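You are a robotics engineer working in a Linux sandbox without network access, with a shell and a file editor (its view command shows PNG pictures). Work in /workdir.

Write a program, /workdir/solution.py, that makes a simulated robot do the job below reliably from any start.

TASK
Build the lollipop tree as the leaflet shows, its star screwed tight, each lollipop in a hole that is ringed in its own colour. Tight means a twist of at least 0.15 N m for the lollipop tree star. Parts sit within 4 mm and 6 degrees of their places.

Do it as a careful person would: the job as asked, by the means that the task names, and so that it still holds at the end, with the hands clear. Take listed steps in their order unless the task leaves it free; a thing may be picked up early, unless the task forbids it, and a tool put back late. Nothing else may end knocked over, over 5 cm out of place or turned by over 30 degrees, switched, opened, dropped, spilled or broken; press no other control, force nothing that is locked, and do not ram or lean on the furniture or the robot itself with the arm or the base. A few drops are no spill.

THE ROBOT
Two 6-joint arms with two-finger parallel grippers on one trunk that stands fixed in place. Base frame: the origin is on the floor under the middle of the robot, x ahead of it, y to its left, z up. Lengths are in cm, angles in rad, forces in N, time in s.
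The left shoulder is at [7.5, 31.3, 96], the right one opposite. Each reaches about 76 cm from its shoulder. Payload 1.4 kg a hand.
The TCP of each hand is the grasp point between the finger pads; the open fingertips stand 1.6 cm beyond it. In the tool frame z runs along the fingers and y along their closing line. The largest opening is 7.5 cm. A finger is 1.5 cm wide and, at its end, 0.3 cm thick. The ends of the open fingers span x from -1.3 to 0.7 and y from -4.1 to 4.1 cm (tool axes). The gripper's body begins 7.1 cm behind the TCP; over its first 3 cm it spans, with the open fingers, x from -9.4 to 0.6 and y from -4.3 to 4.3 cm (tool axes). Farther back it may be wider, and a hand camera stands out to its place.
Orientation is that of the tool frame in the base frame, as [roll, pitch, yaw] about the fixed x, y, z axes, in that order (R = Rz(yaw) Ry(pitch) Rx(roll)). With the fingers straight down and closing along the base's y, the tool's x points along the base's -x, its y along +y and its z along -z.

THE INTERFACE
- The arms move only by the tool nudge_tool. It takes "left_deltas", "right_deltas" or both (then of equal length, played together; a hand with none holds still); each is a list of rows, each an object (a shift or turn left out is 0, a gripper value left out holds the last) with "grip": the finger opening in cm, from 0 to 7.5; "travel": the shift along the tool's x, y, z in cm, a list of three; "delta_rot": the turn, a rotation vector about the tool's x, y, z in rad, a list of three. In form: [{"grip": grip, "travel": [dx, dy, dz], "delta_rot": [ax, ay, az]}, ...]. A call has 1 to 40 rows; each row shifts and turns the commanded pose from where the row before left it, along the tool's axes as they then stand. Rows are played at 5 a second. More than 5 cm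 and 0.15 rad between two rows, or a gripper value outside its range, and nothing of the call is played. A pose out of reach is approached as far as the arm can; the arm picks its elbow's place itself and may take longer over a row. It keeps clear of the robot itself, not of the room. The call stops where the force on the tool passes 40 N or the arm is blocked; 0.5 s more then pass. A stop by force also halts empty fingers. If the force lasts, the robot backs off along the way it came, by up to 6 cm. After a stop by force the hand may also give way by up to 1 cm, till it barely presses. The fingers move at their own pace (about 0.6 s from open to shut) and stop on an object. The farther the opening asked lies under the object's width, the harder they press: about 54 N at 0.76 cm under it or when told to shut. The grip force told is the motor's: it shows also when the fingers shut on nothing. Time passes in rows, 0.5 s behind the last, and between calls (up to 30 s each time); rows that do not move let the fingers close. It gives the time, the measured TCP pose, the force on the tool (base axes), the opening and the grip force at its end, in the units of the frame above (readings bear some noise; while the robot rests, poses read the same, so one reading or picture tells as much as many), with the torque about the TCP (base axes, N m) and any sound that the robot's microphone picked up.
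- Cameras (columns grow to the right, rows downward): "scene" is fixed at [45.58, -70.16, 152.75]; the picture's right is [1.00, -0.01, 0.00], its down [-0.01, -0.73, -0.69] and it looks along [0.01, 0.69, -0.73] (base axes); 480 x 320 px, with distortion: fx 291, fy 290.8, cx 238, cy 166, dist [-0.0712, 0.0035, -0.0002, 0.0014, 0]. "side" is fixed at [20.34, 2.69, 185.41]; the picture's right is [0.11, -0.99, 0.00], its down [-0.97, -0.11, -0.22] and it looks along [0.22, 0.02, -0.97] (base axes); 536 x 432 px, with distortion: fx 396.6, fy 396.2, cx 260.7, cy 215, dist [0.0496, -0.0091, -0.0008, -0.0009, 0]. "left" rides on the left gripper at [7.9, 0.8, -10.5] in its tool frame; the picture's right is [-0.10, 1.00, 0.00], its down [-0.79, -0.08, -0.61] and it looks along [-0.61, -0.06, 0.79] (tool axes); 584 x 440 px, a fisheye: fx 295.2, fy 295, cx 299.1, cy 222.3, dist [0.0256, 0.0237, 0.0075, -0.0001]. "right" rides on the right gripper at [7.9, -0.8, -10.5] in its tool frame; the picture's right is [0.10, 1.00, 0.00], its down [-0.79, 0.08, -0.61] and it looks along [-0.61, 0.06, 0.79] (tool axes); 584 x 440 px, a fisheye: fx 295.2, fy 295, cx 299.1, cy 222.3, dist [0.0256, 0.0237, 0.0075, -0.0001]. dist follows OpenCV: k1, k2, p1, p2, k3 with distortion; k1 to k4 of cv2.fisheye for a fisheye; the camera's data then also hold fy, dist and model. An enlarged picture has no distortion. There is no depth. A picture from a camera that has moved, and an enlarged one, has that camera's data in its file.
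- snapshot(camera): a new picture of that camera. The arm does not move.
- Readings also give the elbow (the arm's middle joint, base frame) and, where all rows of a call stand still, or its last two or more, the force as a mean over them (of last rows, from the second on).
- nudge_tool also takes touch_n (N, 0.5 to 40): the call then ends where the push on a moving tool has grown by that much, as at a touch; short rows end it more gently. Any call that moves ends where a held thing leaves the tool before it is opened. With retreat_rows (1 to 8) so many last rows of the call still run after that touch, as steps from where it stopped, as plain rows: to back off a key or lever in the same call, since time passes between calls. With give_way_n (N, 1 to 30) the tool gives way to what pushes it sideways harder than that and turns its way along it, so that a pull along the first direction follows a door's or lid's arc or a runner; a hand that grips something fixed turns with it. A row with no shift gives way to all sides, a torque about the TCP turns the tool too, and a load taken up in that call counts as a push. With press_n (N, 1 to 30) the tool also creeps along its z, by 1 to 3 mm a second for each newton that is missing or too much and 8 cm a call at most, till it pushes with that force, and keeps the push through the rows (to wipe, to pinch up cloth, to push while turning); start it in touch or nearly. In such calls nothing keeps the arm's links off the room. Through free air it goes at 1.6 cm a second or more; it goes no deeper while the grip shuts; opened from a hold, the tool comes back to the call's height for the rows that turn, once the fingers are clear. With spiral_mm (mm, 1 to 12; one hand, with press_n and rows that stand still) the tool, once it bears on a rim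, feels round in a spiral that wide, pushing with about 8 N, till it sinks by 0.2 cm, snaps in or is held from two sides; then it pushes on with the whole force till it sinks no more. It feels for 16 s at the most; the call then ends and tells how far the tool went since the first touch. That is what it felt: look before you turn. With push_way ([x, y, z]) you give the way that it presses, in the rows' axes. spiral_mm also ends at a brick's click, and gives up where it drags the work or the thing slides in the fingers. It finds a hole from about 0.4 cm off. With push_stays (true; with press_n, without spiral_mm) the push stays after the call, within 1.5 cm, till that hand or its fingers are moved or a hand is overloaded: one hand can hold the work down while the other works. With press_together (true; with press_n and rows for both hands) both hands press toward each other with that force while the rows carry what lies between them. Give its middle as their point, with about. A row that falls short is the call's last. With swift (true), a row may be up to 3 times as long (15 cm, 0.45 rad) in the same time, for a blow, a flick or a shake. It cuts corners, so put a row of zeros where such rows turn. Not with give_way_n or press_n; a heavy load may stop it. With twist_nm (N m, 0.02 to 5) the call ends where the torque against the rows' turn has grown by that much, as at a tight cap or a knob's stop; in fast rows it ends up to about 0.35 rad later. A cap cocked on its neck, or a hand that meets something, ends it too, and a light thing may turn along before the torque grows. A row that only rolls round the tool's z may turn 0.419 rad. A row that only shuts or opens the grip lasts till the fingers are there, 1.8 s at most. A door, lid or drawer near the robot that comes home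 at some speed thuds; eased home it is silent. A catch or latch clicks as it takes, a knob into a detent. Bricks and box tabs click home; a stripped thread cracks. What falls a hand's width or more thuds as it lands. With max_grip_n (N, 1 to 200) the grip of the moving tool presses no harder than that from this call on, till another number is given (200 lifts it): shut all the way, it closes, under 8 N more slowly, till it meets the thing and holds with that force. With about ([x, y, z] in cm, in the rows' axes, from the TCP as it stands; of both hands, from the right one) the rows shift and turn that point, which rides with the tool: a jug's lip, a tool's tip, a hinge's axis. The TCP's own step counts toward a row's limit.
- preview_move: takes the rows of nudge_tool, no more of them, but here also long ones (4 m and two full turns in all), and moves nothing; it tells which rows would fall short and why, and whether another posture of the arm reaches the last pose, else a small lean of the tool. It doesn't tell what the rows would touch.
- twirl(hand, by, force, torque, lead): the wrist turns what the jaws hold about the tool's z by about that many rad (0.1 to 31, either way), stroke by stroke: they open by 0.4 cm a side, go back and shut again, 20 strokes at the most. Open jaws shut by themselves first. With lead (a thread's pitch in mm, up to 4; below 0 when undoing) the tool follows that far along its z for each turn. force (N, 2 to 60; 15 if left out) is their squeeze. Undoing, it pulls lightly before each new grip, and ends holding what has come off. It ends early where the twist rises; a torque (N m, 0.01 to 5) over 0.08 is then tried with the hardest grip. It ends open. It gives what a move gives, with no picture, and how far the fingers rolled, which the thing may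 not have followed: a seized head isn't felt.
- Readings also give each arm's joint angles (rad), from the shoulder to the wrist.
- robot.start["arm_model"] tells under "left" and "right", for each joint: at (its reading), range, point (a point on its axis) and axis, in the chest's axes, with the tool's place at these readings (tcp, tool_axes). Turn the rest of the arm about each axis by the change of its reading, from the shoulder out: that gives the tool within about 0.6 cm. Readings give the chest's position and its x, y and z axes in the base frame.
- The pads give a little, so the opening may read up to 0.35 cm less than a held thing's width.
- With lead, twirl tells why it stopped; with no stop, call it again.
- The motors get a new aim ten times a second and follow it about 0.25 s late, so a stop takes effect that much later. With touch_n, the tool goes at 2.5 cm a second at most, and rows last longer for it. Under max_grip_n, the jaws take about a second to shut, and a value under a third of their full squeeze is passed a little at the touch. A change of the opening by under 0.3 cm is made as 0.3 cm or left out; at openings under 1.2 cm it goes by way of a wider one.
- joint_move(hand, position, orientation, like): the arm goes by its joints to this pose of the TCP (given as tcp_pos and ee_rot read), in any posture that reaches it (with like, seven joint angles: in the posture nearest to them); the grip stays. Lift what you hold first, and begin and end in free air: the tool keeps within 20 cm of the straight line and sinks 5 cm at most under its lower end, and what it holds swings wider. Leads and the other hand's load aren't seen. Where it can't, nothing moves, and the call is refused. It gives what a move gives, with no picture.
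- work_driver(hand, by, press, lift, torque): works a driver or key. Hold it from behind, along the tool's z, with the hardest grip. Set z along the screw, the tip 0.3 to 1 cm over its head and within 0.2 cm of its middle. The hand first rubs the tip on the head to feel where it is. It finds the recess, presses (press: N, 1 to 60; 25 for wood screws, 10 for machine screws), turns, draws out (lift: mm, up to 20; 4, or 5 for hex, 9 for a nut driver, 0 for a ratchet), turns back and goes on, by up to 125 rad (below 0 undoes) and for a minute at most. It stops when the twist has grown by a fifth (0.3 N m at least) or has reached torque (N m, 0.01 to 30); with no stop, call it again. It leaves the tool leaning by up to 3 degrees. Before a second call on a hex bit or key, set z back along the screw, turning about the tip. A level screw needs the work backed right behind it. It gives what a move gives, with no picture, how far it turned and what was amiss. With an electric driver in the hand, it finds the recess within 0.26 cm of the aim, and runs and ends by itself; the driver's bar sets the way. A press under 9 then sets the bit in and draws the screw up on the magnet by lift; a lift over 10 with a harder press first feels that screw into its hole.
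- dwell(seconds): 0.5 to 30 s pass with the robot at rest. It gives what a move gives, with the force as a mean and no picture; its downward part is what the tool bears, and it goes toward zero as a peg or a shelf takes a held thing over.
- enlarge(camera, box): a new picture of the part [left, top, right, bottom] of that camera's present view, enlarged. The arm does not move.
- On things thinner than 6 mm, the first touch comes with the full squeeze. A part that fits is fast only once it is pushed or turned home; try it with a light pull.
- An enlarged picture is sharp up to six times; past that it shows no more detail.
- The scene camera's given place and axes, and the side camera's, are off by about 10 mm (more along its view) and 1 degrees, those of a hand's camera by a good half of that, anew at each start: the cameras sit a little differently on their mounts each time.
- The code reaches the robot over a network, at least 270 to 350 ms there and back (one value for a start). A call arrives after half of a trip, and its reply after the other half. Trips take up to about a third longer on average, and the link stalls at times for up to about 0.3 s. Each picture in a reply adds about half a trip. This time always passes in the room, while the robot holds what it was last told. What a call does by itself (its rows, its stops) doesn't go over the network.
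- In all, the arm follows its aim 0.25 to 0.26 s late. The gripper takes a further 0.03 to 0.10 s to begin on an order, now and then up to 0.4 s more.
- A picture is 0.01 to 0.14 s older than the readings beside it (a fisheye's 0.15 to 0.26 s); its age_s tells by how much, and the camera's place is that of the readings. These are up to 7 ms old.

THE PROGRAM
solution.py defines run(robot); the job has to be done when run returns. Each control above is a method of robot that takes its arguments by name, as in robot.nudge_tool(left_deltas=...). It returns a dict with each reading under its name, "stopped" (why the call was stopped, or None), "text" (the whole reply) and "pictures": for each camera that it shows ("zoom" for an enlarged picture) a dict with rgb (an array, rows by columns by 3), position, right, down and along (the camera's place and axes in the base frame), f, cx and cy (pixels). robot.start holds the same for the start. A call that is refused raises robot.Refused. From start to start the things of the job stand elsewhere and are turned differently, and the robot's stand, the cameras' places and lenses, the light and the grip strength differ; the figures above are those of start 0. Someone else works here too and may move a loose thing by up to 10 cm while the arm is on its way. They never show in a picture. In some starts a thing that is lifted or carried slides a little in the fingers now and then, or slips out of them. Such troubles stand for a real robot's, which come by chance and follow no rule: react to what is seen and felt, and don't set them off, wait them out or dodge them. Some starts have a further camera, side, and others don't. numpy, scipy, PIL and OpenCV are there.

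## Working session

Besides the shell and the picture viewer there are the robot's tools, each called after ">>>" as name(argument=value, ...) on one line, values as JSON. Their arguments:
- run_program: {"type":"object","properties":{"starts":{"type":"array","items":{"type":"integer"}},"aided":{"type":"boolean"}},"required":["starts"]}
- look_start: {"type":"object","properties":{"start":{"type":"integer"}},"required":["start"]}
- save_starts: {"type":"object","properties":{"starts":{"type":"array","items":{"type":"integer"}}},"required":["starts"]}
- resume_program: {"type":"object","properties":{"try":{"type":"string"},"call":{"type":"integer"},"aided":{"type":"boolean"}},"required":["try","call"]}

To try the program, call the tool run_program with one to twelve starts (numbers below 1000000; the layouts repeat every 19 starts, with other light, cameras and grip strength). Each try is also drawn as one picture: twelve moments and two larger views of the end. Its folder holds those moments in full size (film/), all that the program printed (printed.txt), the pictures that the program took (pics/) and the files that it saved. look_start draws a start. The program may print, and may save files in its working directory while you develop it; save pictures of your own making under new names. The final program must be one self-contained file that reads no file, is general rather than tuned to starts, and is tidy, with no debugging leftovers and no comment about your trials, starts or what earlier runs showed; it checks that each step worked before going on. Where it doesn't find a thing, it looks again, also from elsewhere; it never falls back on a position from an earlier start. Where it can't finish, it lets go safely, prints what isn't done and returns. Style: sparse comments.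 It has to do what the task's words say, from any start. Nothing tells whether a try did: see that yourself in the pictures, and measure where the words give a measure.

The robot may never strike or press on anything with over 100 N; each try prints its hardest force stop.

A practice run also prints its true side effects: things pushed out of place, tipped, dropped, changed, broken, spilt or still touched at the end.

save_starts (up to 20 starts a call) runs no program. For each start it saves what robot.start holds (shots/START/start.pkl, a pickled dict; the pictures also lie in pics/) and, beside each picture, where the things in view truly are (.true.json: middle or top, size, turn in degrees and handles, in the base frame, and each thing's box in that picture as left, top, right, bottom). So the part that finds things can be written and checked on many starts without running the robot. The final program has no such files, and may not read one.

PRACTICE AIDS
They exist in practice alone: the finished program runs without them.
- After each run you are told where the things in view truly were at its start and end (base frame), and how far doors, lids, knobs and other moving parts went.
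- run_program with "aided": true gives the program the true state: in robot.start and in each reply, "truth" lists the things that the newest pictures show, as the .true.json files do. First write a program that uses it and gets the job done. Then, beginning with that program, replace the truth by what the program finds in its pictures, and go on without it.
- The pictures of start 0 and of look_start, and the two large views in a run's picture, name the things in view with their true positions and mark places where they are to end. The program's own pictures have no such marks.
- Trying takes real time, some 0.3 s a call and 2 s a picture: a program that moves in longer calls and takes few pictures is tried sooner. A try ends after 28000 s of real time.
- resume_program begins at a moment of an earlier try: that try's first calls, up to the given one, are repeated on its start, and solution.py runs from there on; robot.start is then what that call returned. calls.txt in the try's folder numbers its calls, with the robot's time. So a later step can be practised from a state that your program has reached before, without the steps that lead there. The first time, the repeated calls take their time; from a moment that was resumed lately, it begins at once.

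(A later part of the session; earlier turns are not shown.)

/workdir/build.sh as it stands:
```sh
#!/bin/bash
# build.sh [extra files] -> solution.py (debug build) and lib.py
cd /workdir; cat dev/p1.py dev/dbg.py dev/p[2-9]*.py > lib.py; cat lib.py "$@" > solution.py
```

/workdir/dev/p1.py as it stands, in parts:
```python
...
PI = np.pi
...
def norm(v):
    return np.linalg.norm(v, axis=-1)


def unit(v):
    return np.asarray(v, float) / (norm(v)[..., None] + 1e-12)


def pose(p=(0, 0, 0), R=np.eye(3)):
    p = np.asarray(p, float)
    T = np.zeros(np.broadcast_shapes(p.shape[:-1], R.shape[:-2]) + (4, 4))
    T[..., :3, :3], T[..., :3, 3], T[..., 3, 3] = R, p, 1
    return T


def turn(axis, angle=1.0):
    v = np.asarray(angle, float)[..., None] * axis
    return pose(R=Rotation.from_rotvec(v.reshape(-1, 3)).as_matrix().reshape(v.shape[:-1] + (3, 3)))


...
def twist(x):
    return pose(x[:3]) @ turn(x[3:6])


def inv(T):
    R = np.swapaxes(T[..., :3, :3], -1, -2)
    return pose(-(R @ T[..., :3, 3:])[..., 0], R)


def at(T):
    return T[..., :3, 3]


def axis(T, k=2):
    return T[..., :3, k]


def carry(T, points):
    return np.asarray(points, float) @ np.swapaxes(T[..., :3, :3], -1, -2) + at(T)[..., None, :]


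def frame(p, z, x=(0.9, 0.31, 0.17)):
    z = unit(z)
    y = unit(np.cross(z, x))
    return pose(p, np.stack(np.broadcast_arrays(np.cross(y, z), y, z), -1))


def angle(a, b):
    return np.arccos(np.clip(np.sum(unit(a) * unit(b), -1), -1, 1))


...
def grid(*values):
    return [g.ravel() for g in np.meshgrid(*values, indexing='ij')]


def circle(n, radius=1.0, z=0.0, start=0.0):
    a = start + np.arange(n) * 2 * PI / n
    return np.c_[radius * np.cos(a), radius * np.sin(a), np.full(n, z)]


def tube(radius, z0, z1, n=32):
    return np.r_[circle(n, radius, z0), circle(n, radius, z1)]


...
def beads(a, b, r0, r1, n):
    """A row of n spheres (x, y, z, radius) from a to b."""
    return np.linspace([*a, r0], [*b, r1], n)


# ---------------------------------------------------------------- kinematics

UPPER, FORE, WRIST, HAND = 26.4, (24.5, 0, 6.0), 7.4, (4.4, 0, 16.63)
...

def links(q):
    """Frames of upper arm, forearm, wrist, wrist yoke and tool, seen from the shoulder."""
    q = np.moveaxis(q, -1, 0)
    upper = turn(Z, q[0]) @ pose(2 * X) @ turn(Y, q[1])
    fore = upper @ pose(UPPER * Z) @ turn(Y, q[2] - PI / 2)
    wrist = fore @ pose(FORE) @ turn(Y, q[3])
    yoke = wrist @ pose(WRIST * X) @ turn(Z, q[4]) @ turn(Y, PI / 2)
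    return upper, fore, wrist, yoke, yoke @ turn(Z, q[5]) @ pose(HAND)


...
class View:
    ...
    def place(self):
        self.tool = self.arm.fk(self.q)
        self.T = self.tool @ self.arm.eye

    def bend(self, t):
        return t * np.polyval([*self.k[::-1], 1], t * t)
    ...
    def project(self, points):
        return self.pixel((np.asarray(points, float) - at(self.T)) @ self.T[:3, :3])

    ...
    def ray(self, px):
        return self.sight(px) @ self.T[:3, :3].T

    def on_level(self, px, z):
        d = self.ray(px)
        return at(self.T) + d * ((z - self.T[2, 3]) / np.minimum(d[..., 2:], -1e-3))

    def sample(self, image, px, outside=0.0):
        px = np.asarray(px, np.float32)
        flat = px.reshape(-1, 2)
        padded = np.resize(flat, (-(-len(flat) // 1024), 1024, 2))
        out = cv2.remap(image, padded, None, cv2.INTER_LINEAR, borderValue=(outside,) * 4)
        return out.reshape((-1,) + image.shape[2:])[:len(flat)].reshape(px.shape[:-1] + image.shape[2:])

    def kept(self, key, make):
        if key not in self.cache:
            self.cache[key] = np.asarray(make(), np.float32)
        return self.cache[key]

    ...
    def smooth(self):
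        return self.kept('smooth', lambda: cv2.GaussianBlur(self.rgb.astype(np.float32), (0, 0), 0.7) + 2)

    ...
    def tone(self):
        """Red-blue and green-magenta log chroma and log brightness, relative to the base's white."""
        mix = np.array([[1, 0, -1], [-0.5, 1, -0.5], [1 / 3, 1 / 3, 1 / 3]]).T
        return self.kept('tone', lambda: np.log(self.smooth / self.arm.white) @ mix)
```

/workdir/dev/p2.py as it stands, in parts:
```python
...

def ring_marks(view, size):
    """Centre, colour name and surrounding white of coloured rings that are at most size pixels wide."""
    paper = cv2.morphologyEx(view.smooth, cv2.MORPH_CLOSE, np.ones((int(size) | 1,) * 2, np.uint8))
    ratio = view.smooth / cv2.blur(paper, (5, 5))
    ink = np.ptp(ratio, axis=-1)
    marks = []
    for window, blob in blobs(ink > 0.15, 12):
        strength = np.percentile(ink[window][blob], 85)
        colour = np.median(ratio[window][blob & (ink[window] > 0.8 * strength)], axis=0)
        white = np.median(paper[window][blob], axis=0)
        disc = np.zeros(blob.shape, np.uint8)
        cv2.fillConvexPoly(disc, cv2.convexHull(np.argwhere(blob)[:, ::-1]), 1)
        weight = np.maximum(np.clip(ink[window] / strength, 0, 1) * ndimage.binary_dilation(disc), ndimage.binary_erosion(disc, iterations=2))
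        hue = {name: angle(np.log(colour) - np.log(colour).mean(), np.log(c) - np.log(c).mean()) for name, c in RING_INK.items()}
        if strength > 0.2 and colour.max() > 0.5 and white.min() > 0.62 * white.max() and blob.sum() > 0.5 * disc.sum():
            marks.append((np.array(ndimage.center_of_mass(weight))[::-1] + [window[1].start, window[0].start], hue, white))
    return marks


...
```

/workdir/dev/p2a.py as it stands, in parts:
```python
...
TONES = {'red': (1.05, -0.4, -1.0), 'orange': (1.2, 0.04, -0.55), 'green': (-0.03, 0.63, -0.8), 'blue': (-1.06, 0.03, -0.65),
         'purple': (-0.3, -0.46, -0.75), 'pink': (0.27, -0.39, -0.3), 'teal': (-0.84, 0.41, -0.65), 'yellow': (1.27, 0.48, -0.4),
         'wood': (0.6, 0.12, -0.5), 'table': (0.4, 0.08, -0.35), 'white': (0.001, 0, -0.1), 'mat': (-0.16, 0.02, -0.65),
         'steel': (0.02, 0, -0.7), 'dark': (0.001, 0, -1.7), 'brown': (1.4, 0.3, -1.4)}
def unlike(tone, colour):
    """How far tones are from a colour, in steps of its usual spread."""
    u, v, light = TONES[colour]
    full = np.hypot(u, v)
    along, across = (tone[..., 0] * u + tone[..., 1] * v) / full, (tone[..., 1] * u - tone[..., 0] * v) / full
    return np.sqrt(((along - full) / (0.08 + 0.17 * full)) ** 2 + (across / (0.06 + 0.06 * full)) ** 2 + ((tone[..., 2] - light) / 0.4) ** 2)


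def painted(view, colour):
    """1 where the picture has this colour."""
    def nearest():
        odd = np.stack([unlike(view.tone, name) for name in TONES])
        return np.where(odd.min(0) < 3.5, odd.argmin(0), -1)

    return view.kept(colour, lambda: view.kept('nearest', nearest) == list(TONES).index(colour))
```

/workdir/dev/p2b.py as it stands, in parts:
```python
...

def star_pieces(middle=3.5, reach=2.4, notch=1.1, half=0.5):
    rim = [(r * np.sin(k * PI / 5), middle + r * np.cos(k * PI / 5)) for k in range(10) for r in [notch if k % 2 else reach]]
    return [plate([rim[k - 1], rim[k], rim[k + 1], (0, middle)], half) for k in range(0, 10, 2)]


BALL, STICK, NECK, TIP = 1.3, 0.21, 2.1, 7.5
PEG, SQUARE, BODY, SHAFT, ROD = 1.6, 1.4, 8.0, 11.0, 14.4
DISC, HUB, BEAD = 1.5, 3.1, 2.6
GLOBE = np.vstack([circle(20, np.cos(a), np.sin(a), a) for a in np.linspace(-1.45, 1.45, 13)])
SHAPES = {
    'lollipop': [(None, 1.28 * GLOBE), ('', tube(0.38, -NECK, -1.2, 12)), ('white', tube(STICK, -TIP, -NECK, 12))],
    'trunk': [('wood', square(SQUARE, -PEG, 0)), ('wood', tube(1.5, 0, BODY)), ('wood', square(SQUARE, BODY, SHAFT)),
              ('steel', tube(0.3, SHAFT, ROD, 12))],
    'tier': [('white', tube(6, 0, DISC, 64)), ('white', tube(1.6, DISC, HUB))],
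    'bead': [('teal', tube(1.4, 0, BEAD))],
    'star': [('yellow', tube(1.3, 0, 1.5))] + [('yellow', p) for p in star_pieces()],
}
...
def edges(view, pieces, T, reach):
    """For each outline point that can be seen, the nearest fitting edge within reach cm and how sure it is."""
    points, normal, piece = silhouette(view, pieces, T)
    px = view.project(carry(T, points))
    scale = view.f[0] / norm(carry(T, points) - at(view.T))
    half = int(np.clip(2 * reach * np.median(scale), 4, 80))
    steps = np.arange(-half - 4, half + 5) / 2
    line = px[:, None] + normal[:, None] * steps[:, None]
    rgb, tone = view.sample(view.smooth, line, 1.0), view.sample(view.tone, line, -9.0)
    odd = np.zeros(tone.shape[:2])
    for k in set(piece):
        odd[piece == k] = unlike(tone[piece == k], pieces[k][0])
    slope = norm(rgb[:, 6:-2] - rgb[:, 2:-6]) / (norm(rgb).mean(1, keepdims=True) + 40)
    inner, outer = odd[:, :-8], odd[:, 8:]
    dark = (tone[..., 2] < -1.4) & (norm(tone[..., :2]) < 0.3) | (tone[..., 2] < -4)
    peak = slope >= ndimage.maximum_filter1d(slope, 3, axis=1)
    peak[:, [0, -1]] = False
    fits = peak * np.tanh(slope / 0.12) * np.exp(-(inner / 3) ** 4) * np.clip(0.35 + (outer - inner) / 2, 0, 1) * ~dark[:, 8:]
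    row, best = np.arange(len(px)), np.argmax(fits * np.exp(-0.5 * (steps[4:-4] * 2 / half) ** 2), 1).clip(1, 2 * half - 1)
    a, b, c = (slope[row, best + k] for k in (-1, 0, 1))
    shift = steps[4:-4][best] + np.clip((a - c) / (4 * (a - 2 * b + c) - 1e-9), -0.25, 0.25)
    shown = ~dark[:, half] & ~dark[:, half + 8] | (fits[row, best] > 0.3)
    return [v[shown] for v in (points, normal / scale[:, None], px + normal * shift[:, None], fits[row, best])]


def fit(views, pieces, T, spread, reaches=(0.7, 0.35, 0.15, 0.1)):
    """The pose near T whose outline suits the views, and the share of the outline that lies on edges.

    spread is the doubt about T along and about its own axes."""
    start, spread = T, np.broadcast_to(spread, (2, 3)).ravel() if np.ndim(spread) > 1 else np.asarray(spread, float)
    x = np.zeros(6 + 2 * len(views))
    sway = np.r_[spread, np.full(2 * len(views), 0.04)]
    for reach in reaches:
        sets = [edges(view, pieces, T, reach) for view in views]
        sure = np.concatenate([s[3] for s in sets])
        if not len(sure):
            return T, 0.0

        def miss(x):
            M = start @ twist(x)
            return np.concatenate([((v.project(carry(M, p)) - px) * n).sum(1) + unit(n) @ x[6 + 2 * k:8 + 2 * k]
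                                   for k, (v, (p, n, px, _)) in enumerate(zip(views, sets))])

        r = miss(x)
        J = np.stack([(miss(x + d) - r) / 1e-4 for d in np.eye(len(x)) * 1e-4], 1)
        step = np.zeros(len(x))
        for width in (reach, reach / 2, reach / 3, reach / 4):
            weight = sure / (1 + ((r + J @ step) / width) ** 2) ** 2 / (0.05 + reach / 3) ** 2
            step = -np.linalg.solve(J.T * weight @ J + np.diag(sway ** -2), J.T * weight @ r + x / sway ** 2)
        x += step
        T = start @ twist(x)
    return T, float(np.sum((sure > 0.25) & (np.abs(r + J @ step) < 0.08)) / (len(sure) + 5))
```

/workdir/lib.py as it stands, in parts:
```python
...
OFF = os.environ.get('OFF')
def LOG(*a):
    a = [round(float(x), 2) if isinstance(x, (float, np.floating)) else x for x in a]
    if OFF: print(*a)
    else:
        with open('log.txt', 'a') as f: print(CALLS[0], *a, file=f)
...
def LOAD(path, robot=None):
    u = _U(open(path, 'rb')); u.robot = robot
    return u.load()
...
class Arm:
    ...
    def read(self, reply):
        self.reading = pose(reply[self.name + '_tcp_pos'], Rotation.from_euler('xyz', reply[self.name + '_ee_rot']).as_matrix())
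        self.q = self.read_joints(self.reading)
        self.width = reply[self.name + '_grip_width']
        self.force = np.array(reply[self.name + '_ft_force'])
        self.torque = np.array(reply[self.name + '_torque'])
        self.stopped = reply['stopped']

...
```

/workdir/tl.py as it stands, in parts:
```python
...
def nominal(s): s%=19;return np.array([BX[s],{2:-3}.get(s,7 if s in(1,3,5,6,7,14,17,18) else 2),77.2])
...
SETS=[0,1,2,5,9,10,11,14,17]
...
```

View /workdir/b.png

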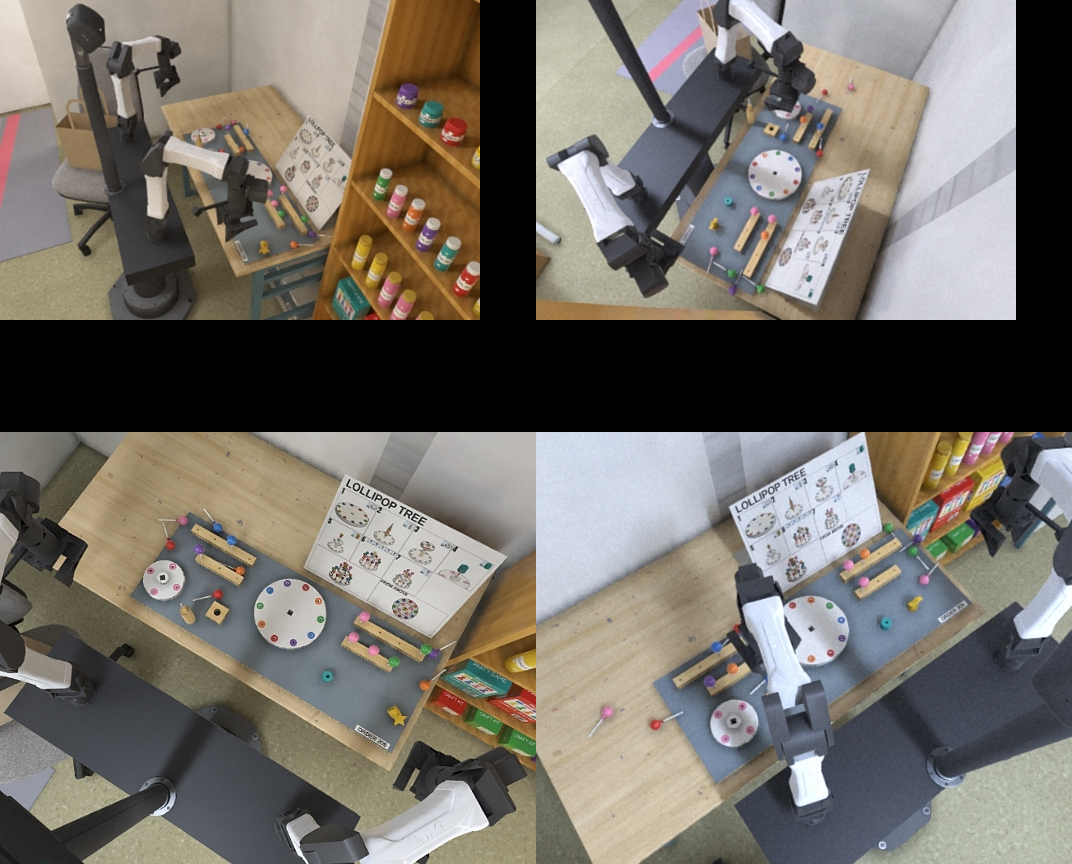

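View /workdir/a.png

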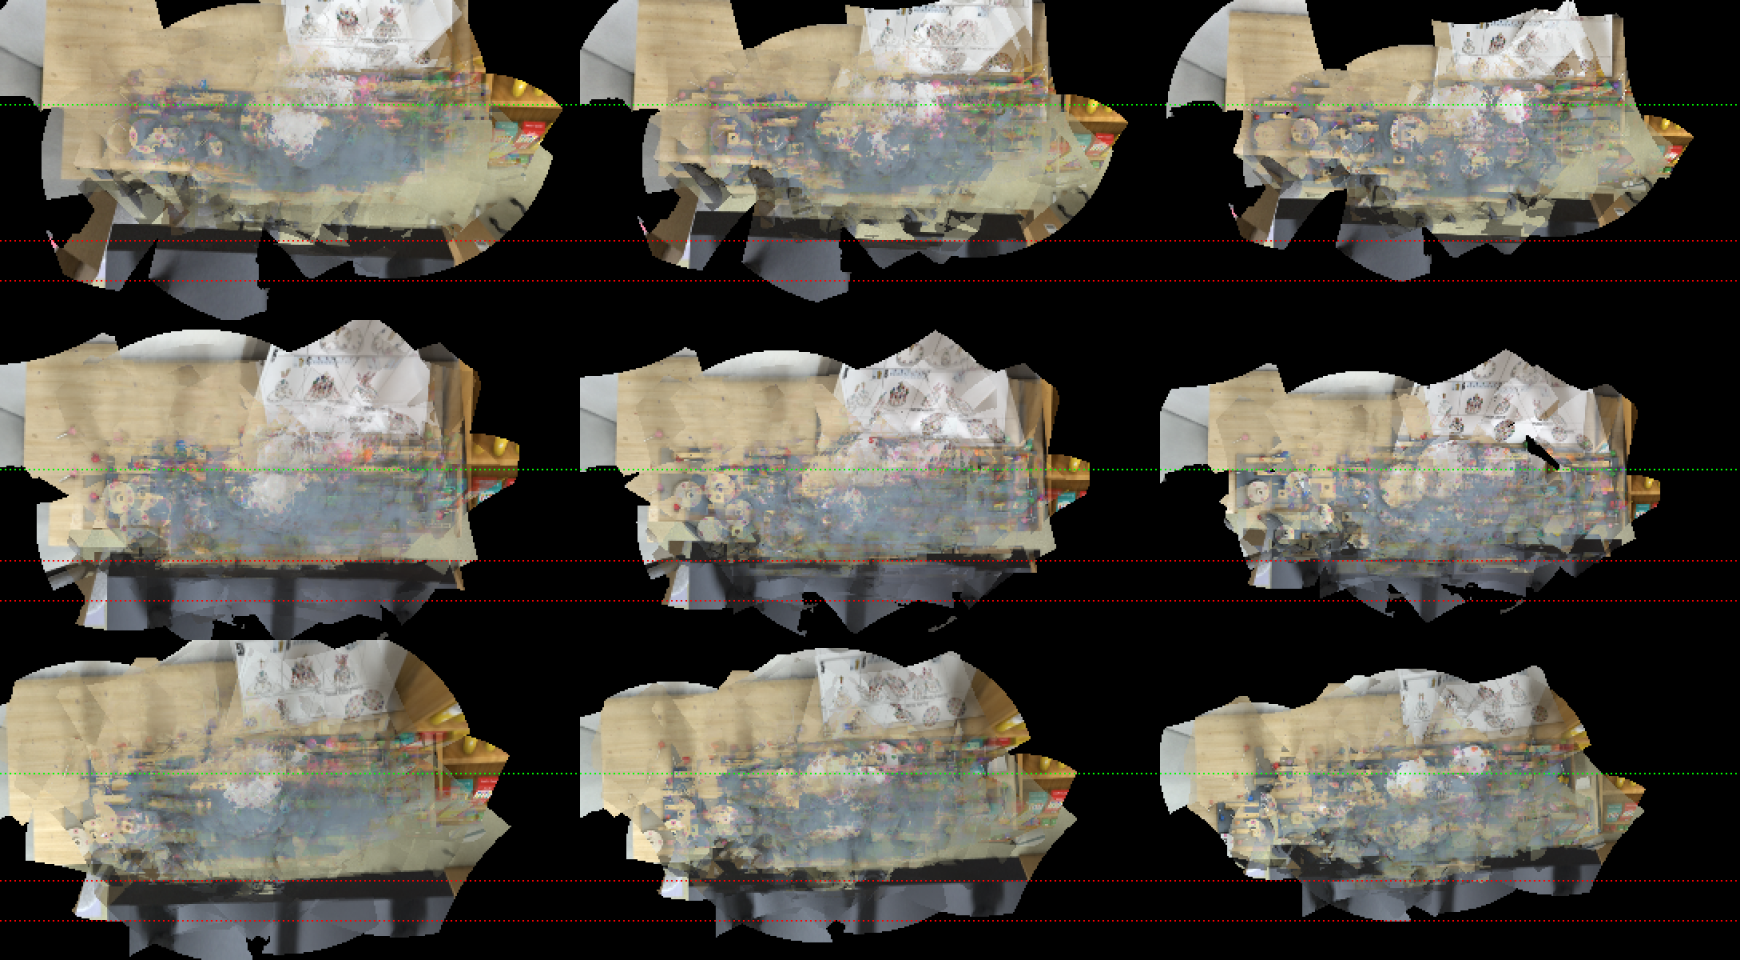

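```bash
cd /workdir
python - <<'E'
s=open('dev/p2a.py').read()
s=s[:s.index('def painted')]+'''COLOURS = list(TONES)
SHADES = np.stack(np.meshgrid(np.arange(-2, 2.5, 0.03), np.arange(-1.2, 1.2, 0.03), np.arange(-3, 0.8, 0.1), indexing='ij'), -1)
ODDITY = np.stack([unlike(SHADES.astype(np.float32), name) for name in COLOURS])
PALETTE = np.where(ODDITY.min(0) < 3.5, ODDITY.argmin(0), len(COLOURS)).astype(np.uint8)


def colours(view):
    """For each pixel the number of its colour."""
    def nearest():
        index = np.rint((view.tone - SHADES[0, 0, 0]) / (SHADES[1, 1, 1] - SHADES[0, 0, 0])).astype(int)
        return PALETTE[tuple(np.moveaxis(index.clip(0, np.array(PALETTE.shape) - 1), -1, 0))]

    return view.kept('colours', nearest)


def painted(view, colour):
    return view.kept(colour, lambda: colours(view) == COLOURS.index(colour))


def unhidden(view):
    """1 where no hand is in the way."""
    def mask():
        image = np.ones(view.rgb.shape[:2], np.uint8)
        hands = view.hands[norm(view.hands[:, :3] - at(view.T)) > view.hands[:, 3] + 2.5]
        hands = hands[(hands[:, :3] - at(view.T)) @ axis(view.T) > 1]
        for px, radius in zip(view.project(hands[:, :3]), view.f[0] * (1.1 * hands[:, 3] + 0.3) / norm(hands[:, :3] - at(view.T))):
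            cv2.circle(image, tuple(px.astype(int).tolist()), int(radius), 0, -1)
        dark = (view.tone[..., 2] < -1.0) & (norm(view.tone[..., :2]) < 0.3)
        return cv2.erode(((image > 0) | ~dark).astype(np.uint8), np.ones((3, 3), np.uint8))

    return view.kept('unhidden', mask)
'''
open('dev/p2a.py','w').write(s)
s=open('dev/p2b.py').read()
s=s.replace("middle=3.5, reach=2.4, notch=1.1, half=0.5","middle=3.26, reach=2.28, notch=1.08, half=0.56")
s=s.replace("1.3, 0.21, 2.1, 7.5","1.3, 0.225, 2.1, 7.45").replace("1.6, 1.4, 8.0, 11.0, 14.4","1.6, 1.38, 7.75, 10.75, 14.35").replace("1.5, 3.1, 2.6","1.85, 3.05, 2.6")
s=s.replace("1.28 * GLOBE","1.29 * GLOBE").replace("tube(1.6, DISC","tube(1.65, DISC").replace("tube(1.3, 0, 1.5)","tube(1.4, 0, 1.5)")
s=s.replace("    dark = (tone[..., 2] < -1.4) & (norm(tone[..., :2]) < 0.3) | (tone[..., 2] < -4)\n","    dark = view.sample(unhidden(view), line) < 0.5\n")
s=s.replace("start, spread = T, np.broadcast_to(spread, (2, 3)).ravel() if np.ndim(spread) > 1 else np.asarray(spread, float)","start = T")
open('dev/p2b.py','w').write(s)
s=open('dev/p1.py').read()
s=s.replace("""        self.T = self.tool @ self.arm.eye
""","""        self.T = self.tool @ self.arm.eye
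        self.hands = spheres(self.tool, hand(self.width))
""")
s=s.replace('''# ---------------------------------------------------------------- kinematics
''','''def spheres(T, local):
    moved = carry(T, local[:, :3])
    return np.concatenate([moved, np.broadcast_to(local[:, 3:], moved.shape[:-1] + (1,))], -1)


def directions(n):
    k = np.arange(n) + 0.5
    z = 1 - 2 * k / n
    return np.c_[np.sqrt(1 - z * z) * np.cos(2.39996 * k), np.sqrt(1 - z * z) * np.sin(2.39996 * k), z]


# ---------------------------------------------------------------- kinematics
''')
s=s.replace('''def links(q):''','''FINGER = np.vstack([beads((low + r, r, z), (0.65 - r, r, z), r, r, n) for z, low, r, n in (
    (1.45, -0.75, 0.17, 4), (1.0, -1.15, 0.21, 4), (0.5, -1.55, 0.25, 4), (-0.1, -2.05, 0.31, 4),
    (-0.9, -2.7, 0.46, 4), (-1.9, -3.6, 0.7, 3), (-3.1, -4.9, 1.0, 3), (-4.6, -8.6, 1.4, 4))])
PALM = np.vstack([beads((-7.9, y, -7), (-0.9, y, -7), 1.85, 1.85, 4) for y in (-3.5, -1.2, 1.2, 3.5)]
                 + [beads((-4.4, 0, -10.5), (-4.4, 0, -16.6), 3.7, 3.9, 3), beads((0.5, 0, -11.6), (5.5, 0, -11.6), 1.2, 1.2, 3)])


def hand(width):
    """Spheres that fill the gripper at an opening."""
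    finger = FINGER + [0, width / 2, 0, 0]
    return np.vstack([finger, finger * [1, -1, 1, 1], PALM])


def links(q):''').replace("2.059])\n\n\nFINGER","2.059])\nFINGER")
open('dev/p1.py','w').write(s)
E
cat > dev/p2c.py <<'E'


# ---------------------------------------------------------------- finding the parts

SWEETS = ['red', 'orange', 'green', 'blue', 'purple', 'pink']
TIER_HOLES = circle(4, 4.6, DISC, PI / 4)
PAINT = {'trunk': 'wood', 'tier': 'white', 'bead': 'teal', 'star': 'yellow'}
MIDDLE = {'lollipop': 0, 'trunk': BODY / 2, 'tier': DISC, 'bead': BEAD / 2, 'star': 2.3}


class Thing:
    def __init__(self, kind, T, colour=None):
        self.kind, self.T, self.colour = kind, T, colour or PAINT[kind]
        self.name = f'{colour} {kind}' if colour else kind
        self.pieces = [(self.colour if c is None else c, points) for c, points in SHAPES[kind]]
        self.holder, self.placed = None, False

    @property
    def middle(self):
        return at(self.T) + MIDDLE[self.kind] * axis(self.T)

    def showing(self, views):
        """The nearest views that show this thing's colour where it is taken to be."""
        def shows(view):
            patch = view.project(carry(frame(self.middle, self.middle - at(view.T)), circle(8, 0.7)))
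            return view.sample(woodiness(view) if self.kind == 'trunk' else painted(view, self.colour), patch).mean() > 0.4

        return sorted([v for v in views if norm(at(v.T) - self.middle) < 55 and shows(v)], key=lambda v: norm(at(v.T) - self.middle))[:5]


def woodiness(view):
    def grade():
        u, v = view.tone[..., 0], view.tone[..., 1]
        return np.clip((u - 0.42) / 0.13, 0, 1) * (u < 0.9) * (np.abs(v - 0.2 * u) < 0.09)

    return view.kept('woodiness', grade)


class Census:
    """For each cell of a box of space, the share of the views that show each colour there."""
    STEP = 0.6

    def __init__(self, views, low, high):
        self.low, self.views = np.array(low), views
        axes = [np.arange(a, b, self.STEP, dtype=np.float32) for a, b in zip(low, high)]
        cells = np.stack(grid(*axes), 1)
        counts = np.zeros((len(COLOURS) + 2, len(cells)), np.float32)
        for view in views:
            near = np.flatnonzero(norm(cells - at(view.T)) < 48)
            px = np.rint(view.project(cells[near]))
            clear = view.sample(unhidden(view), px) > 0.5
            near, px = near[clear], px[clear]
            counts[view.sample(colours(view), px).astype(int), near] += 1
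            counts[-1, near] += view.sample(woodiness(view), px)
        self.shares = (counts / np.maximum(counts[:-1].sum(0) + 0.5, 3)).reshape([-1] + [len(a) for a in axes])

    def share(self, colour):
        return self.shares[-1 if colour == 'wood' else COLOURS.index(colour)]

    def peaks(self, colour, least, apart, most):
        level = ndimage.gaussian_filter(self.share(colour), 1.0, mode='constant')
        tops = np.argwhere((level > least) & (level == ndimage.maximum_filter(level, 3)))
        found = []
        for point in tops[np.argsort(-level[tuple(tops.T)])] * self.STEP + self.low:
            if len(found) < most and all(norm(point - p) > apart for p in found):
                found.append(point)
        return found

    def filled(self, colour, points):
        return ndimage.map_coordinates(self.share(colour), np.moveaxis((points - self.low) / self.STEP, -1, 0), order=1).mean(-1)


def stick_direction(views, colour, ball, ways):
    """Of the given directions from the ball, the one in which the views show a stick."""
    score = np.zeros(len(ways))
    for view in views:
        def ridge():
            blue = np.log(view.smooth[..., 2])
            crest = cv2.morphologyEx(blue, cv2.MORPH_TOPHAT, cv2.getStructuringElement(cv2.MORPH_ELLIPSE, (15, 15)))
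            return cv2.GaussianBlur(np.clip(crest / 0.3, 0, 1) * (norm(view.tone[..., :2]) < 0.3), (0, 0), 1.2)

        shaft = view.project(ball + ways[:, None] * np.linspace(NECK + 0.2, TIP - 0.2, 14)[:, None])
        length = np.sin(angle(ways, ball - at(view.T)))
        score += view.sample(view.kept('ridge', ridge), shaft).mean(1) * np.minimum(2 * length, 1)
        score += 0.3 * view.sample(painted(view, colour), view.project(ball + 1.8 * ways)) * (length > 0.75)
    return ways[np.argmax(score)]


def find_lollipops(census, colour):
    found = []
    for point in census.peaks(colour, 0.27, 2.0, 10):
        thing = Thing('lollipop', pose(point), colour)
        views = thing.showing(census.views)
        if len(views) >= 2:
            T, quality = fit(views, thing.pieces[:1], thing.T, [1, 1, 1, 1e-3, 1e-3, 1e-3])
            if quality > 0.45 and all(norm(at(T) - other.middle) > 2 for other in found):
                near = [v for v in census.views if norm(at(v.T) - at(T)) < 48]
                T = frame(at(T), -stick_direction(near, colour, at(T), directions(5000)))
                thing.T, thing.quality = fit(views, thing.pieces, T, [0.2, 0.2, 0.2, 0.05, 0.05, 1e-3], (0.3, 0.15, 0.1))
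                found.append(thing)
    return found


def best_fit(kind, views, guesses):
    """The thing at the best of the guessed poses after fitting, or None."""
    best = None
    for T in guesses:
        thing = Thing(kind, T)
        shown = thing.showing(views)
        if len(shown) >= 2:
            thing.T, thing.quality = fit(shown, thing.pieces, T, [0.7] * 3 + [0.2] * 3, (0.7, 0.5, 0.3, 0.15, 0.1))
            LOG('      guess', kind, thing.middle, axis(thing.T), thing.quality) if OFF == '2' else 0  #D
            if thing.quality > (best.quality if best else 0.33):
                best = thing
    return best


def find_trunk(census):
    guesses = []
    core = np.vstack([circle(4, 0.8, z) for z in np.linspace(0.6, BODY - 0.6, 6)] + [[[0, 0, z] for z in (-0.8, 8.5, 9.3, 10.1)]])
    around = np.vstack([circle(4, 2.4, z) for z in (1, 4, 7)] + [circle(4, 1.5, z) for z in (-1.2, 9.2, 10.5)] + [[[0, 0, -2.6], [0, 0, 12]]])
    ways = directions(900)
    for point in census.peaks('wood', 0.4, 4, 12):
        T = np.concatenate([frame(point - s * ways, ways) for s in np.arange(1, BODY - 0.5, 0.6)])
        score = census.filled('wood', carry(T, core)) - 0.7 * census.filled('wood', carry(T, around))
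        guesses.append((score.max(), T[np.argmax(score)]))
    best = [T for _, T in sorted(guesses, key=lambda g: -g[0])[:3]]
    flipped = [T @ pose(BODY * Z) @ turn(X, PI) for T in best]
    return best_fit('trunk', census.views, [T @ turn(Z, roll) for T in best + flipped for roll in (0, PI / 4)])


def find_small(census, kind):
    """The bead or the star, in any attitude."""
    thing = Thing(kind, pose())
    core = np.vstack([0.8 * p[::len(p) // 8] + 0.2 * p.mean(0) for _, p in thing.pieces]) - MIDDLE[kind] * Z
    turns = (frame([0, 0, 0], directions(200))[:, None] @ turn(Z, np.arange(9) * PI / 9)).reshape(-1, 4, 4)
    guesses = []
    for point in census.peaks(thing.colour, 0.3, 4, 3):
        views = Thing(kind, pose(point - MIDDLE[kind] * Z)).showing(census.views)
        score = lambda T: sum(v.sample(painted(v, thing.colour), v.project(carry(T, core))).mean(-1) for v in views) + np.zeros(len(T))
        starts = pose(point + np.r_[[[0, 0, 0]], 0.9 * directions(8)])
        T = (starts[:, None] @ turns).reshape(-1, 4, 4)
        T = T[np.argsort(-score(T))[:40]]
        for size in (0.3, 0.2, 0.15, 0.1):
            tries = T[:, None] @ twist(np.r_[[np.zeros(6)], np.random.default_rng(0).normal(0, size, (40, 6)) * [1, 1, 1, 0.6, 0.6, 0.6]])
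            T = tries[np.arange(len(T)), score(tries.reshape(-1, 4, 4)).reshape(len(T), -1).argmax(1)]
        best = T[np.argsort(-score(T))[:3]]
        guesses += list(best @ pose(-MIDDLE[kind] * Z))
        if kind == 'bead':
            guesses += [frame(at(best[0]) - MIDDLE[kind] * way, way) for way in (Z, X, Y, unit(X + Y), unit(X - Y))]
    return best_fit(kind, census.views, guesses)


def fit_rings(views, T, holes, spread, reach=1.0):
    """The pose near T at which the holes suit the rings in the views, and how many rings were matched."""
    sights = []
    for view in views:
        points = carry(T, holes)
        scale = view.f[0] / norm(points - at(view.T))
        marks = ring_marks(view, min(2.6 * scale.max(), 150))
        if marks:
            sights.append((view, np.array([m[0] for m in marks]), scale))
    start, x, count = T, np.zeros(6), 0
    for limit in (reach, 0.3, 0.15):
        pairs = []
        for view, px, scale in sights:
            gap = norm(view.project(carry(T, holes))[:, None] - px) / scale[:, None]
            seen = gap.min(1) < limit
            pairs.append((view, holes[seen], px[gap.argmin(1)[seen]], scale[seen, None]))
        count = sum(len(p[1]) for p in pairs)
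        miss = lambda x: np.concatenate([((v.project(carry(start @ twist(x), h)) - px) / s).ravel() / 0.03 for v, h, px, s in pairs] + [x / spread])
        x = least_squares(miss, x, loss='soft_l1').x
        T = start @ twist(x)
    return T, count


def find_tier(views, level):
    """The tier from its pink rings, which lie near the given height."""
    guesses = []
    for view in views:
        marks = [m[0] for m in ring_marks(view, 37) if min(m[1], key=m[1].get) == 'pink' and view.ray(m[0])[2] < -0.4]
        for a, b, c in itertools.permutations(view.on_level(np.reshape(marks, (-1, 2)), level), 3):
            if abs(norm(a - c) - 9.2) < 1.3 and norm((a + c) / 2 + np.cross(Z, a - c) / 2 - b) < 1:
                guesses.append(frame((a + c) / 2 - DISC * Z, Z, a - c) @ turn(Z, PI / 4))
    if guesses:
        guesses = np.array(guesses)
        T = guesses[np.argmax((norm(at(guesses)[:, None] - at(guesses)) < 1).sum(1))]
        near = sorted([v for v in views if v.sample(painted(v, 'pink'), v.project(carry(T, TIER_HOLES + 0.7 * X))).sum() > 0.5],
                      key=lambda v: norm(at(v.T) - at(T)))[:5]
        T, count = fit_rings(near, T, TIER_HOLES, [1, 1, 1, 0.15, 0.15, 0.2], 1.5)
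        if count >= 6:
            return Thing('tier', T)
    return None
E
python - <<'E'
s=open('dev/p1.py').read()
s=s.replace("    return pose(x[:3]) @ turn(x[3:6])","    return pose(x[..., :3]) @ turn(x[..., 3:6])")
s=s.replace("v = np.asarray(angle, float)[..., None] * axis","v = np.asarray(angle, float)[..., None] * axis")
open('dev/p1.py','w').write(s)
s=open('dev/p2.py').read()
s=s.replace("def ring_marks(view, size):","def ring_marks(view, size):")
open('dev/p2.py','w').write(s)
E
./build.sh; cat >> tl.py <<'E'
def getset(s):
    A,V,tr,T=LOAD(f'cal/cal{s}.pkl');vs=[v for t,v in V if t!='tips']
    for v in vs:v.place()
    return A,vs,tr,T,T@pose(-nominal(s)-[.7,0,0])
def check(things,tr,W):
    tr=list(tr)
    for t in things:
        if t is None: print('  MISSING');continue
        T=inv(W)@t.T;c=at(T)+axis(T)*{'lollipop':-3.1,'trunk':6.4,'tier':1.55,'bead':1.3,'star':2.7}[t.kind]
        m=[x for x in tr if t.name.split()[0] in x['name'] and norm(c-x['centre'])<4]
        e=c-m[0]['centre'] if m else None;tl=np.degrees(angle(axis(T),Z))
        if m: tr.remove(m[0])
        if e is None or norm(e)>.6 or abs(tl-m[0]['tilt'])>6 or getattr(t,'quality',1)<.5: print('  ',t.name,c,'err',e,'tilt',round(tl),m and m[0]['tilt'],'q',round(getattr(t,'quality',1),2))
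    print('  unmatched',[(x['name'],x['centre']) for x in tr])
E
cat > t.py <<'E'
exec(open('tl.py').read())
for s in SETS:
    A,vs,tr,B,W=getset(s);t0=time.time();z=B[2,3]-3.2
    C=Census(vs,[17,-52,z-1],[78,68,z+12]);t1=time.time()
    L=[t for c in SWEETS for t in find_lollipops(C,c)];t2=time.time()
    K=find_trunk(C);t3=time.time()
    O=[find_small(C,'bead'),find_small(C,'star')];t4=time.time()
    O+=[K,find_tier(vs,z+2.7)]
    print(s,len(L),np.diff([t0,t1,t2,t3,t4,time.time()]));check(L+O,tr,W)
E
python t.py
```

```text
0 10 [5.38 7.43 3.93 6.23 3.76]
   orange lollipop [ 59.31 -23.44  83.29] err None tilt 112 [] q 0.25
   green lollipop [ 49.43 -28.86  79.14] err [ 0.03 -0.26 -0.16] tilt 4 2 q 0.47
   pink lollipop [ 49.94 -16.45  79.1 ] err [ 0.34  0.05 -0.2 ] tilt 2 2 q 0.46
  MISSING
   trunk [42.69 32.36 75.99] err [-0.11  0.16 -0.41] tilt 88 90 q 0.36
  unmatched [('orange ball lollipop', [56.6, -22.4, 79.3]), ('red ball lollipop', [62.1, 28.8, 75.4]), ('blue ball lollipop', [53.5, 26.2, 76.2]), ('pink ball lollipop', [56.4, -16.4, 79.3])]
1 12 [5.38 7.8  3.07 6.32 3.98]
   red lollipop [70.06 18.3  73.83] err [ 0.56  0.8  -1.07] tilt 69 81 q 0.91
   green lollipop [ 44.38 -23.71  79.19] err [-0.02 -0.11 -0.11] tilt 6 2 q 0.39
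   green lollipop [ 52.87 -27.11  80.75] err [1.27 2.29 1.45] tilt 63 2 q 0.3
   pink lollipop [ 51.54 -11.35  79.52] err [0.14 0.05 0.22] tilt 5 2 q 0.41
   pink lollipop [ 46.26 -32.46  76.14] err None tilt 90 [] q 0.82
   bead [ 33.24 -11.13  76.34] err [ 0.24 -0.13  0.14] tilt 180 0 q 0.56
   star [ 32.75 -21.22  77.63] err None tilt 1 [] q 0.58
  unmatched [('orange ball lollipop', [51.6, -17.4, 79.3]), ('pink ball lollipop', [54.2, -36.4, 75.3])]
2 9 [4.02 7.05 3.66 4.1  4.8 ]
   green lollipop [ 61.96 -39.47  79.26] err [ 0.36 -0.07 -0.04] tilt 2 2 q 0.49
   blue lollipop [61.51 21.65 79.09] err [-0.09  0.25 -0.21] tilt 2 2 q 0.4
   purple lollipop [54.49 27.91 79.13] err [-0.11  0.31 -0.17] tilt 2 2 q 0.44
   pink lollipop [ 54.96 -21.57  79.13] err [ 0.36 -0.07 -0.17] tilt 5 2 q 0.42
  MISSING
   trunk [37.38 20.67 82.7 ] err [ 0.08  0.17 -0.2 ] tilt 1 0 q 0.47
  unmatched [('purple ball lollipop', [66.6, -44.4, 76.2]), ('red ball lollipop', [45.6, 19.9, 76.2]), ('orange ball lollipop', [56.7, 19.1, 76.1]), ('pink ball lollipop', [61.4, -21.4, 79.3])]
5 9 [3.66 6.77 3.19 6.46 3.62]
   red lollipop [51.13 43.56 79.33] err [-0.27  0.16  0.03] tilt 4 2 q 0.45
   pink lollipop [ 44.93 -11.47  79.2 ] err [ 0.33  0.03 -0.1 ] tilt 0 2 q 0.45
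   pink lollipop [ 44.59 -17.74  79.26] err None tilt 3 [] q 0.45
   pink lollipop [47.32 49.14 75.62] err [-0.48  0.24  0.32] tilt 90 90 q 0.7
   star [ 33.16 -21.19  77.68] err None tilt 1 [] q 0.91
  MISSING
  unmatched [('lollipop tree trunk', [65.4, 37.8, 75.5]), ('blue ball lollipop', [37.1, 30.9, 76.2]), ('red ball lollipop', [63.8, 26.7, 75.3]), ('orange ball lollipop', [44.4, 31.4, 79.3]), ('purple ball lollipop', [57.5, 25.7, 75.3]), ('pink ball lollipop', [51.4, -11.4, 79.3])]
9 11 [3.41 6.56 2.3  4.24 3.88]
   orange lollipop [44.73 26.44 79.15] err [ 0.33  0.04 -0.15] tilt 2 2 q 0.38
   pink lollipop [ 38.   -37.36  76.59] err None tilt 93 [] q 0.72
   bead [ 33.14 -16.04  76.13] err [ 0.14 -0.04 -0.07] tilt 179 0 q 0.68
   star [ 33.05 -26.28  77.33] err None tilt 0 [] q 0.66
  unmatched [('orange ball lollipop', [51.6, -22.4, 79.3]), ('pink ball lollipop', [44.6, -16.5, 79.3]), ('pink ball lollipop', [51.4, -16.4, 79.3])]
10 9 [3.25 7.69 3.55 5.79 3.57]
   orange lollipop [ 49.14 -22.32  83.18] err None tilt 106 [] q 0.28
   green lollipop [ 47.41 -32.27  80.54] err [0.81 2.13 1.24] tilt 54 2 q 0.36
   green lollipop [ 41.97 -40.13  75.49] err [-0.53 -0.23  0.19] tilt 91 90 q 0.83
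   blue lollipop [39.89 20.7  79.35] err [0.29 0.1  0.05] tilt 1 2 q 0.48
   purple lollipop [ 46.61 -28.39  79.17] err [ 0.01  0.01 -0.13] tilt 5 2 q 0.32
   pink lollipop [47.04 32.86 79.25] err [ 0.44  0.26 -0.05] tilt 3 2 q 0.45
   pink lollipop [ 47.76 -41.02  75.4 ] err None tilt 91 [] q 0.7
   bead [ 28.15 -16.    76.09] err [ 0.15 -0.   -0.11] tilt 179 0 q 0.68
  MISSING
   trunk [34.98 22.48 77.9 ] err None tilt 179 [] q 0.45
  unmatched [('lollipop tree trunk', [34.5, 22.3, 82.9]), ('orange ball lollipop', [46.6, -22.4, 79.3]), ('orange ball lollipop', [25.5, 34.3, 76.2]), ('blue ball lollipop', [31.9, 32.8, 76.2]), ('purple ball lollipop', [36.8, 33.3, 76.2]), ('pink ball lollipop', [39.6, -16.5, 79.3]), ('pink ball lollipop', [46.4, -16.4, 79.3])]
11 7 [2.97 4.98 2.7  3.77 3.85]
   purple lollipop [ 51.96 -28.51  79.23] err [ 0.36 -0.11 -0.07] tilt 1 2 q 0.49
   star [ 33.29 -26.15  77.49] err None tilt 1 [] q 0.78
  MISSING
  unmatched [('lollipop tree trunk', [34.1, 30.5, 77.2]), ('blue ball lollipop', [38.4, 25.3, 75.8]), ('red ball lollipop', [25.4, 23.7, 76.2]), ('blue ball lollipop', [46.8, 26.7, 75.8]), ('pink ball lollipop', [44.6, -16.5, 79.3]), ('pink ball lollipop', [51.6, 32.6, 79.3]), ('pink ball lollipop', [51.4, -16.4, 79.3])]
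14 8 [3.55 6.46 3.37 5.83 3.77]
   orange lollipop [ 58.98 -18.62  83.09] err None tilt 112 [] q 0.29
   green lollipop [ 49.54 -23.71  79.06] err [ 0.14 -0.11 -0.24] tilt 8 2 q 0.45
  MISSING
   trunk [39.72 32.77 76.32] err None tilt 90 [] q 0.64
  unmatched [('lollipop tree trunk', [39.4, 37.8, 76.4]), ('orange ball lollipop', [56.6, -17.4, 79.3]), ('purple ball lollipop', [48.3, -31.8, 76.2]), ('green ball lollipop', [56.4, -33.0, 76.2]), ('pink ball lollipop', [49.6, -11.5, 79.3]), ('pink ball lollipop', [33.2, 33.6, 76.2]), ('pink ball lollipop', [56.4, -11.4, 79.3])]
17 10 [3.5  7.08 2.91 6.04 4.52]
   orange lollipop [ 54.62 -18.37  81.77] err None tilt 89 [] q 0.31
  MISSING
   trunk [33.16 25.11 82.46] err [ 0.16  0.11 -0.54] tilt 0 0 q 0.45
  unmatched [('orange ball lollipop', [51.6, -17.4, 79.3]), ('green ball lollipop', [59.3, -38.3, 72.5]), ('pink ball lollipop', [44.6, -11.5, 79.3]), ('pink ball lollipop', [51.4, -11.4, 79.3])]
```

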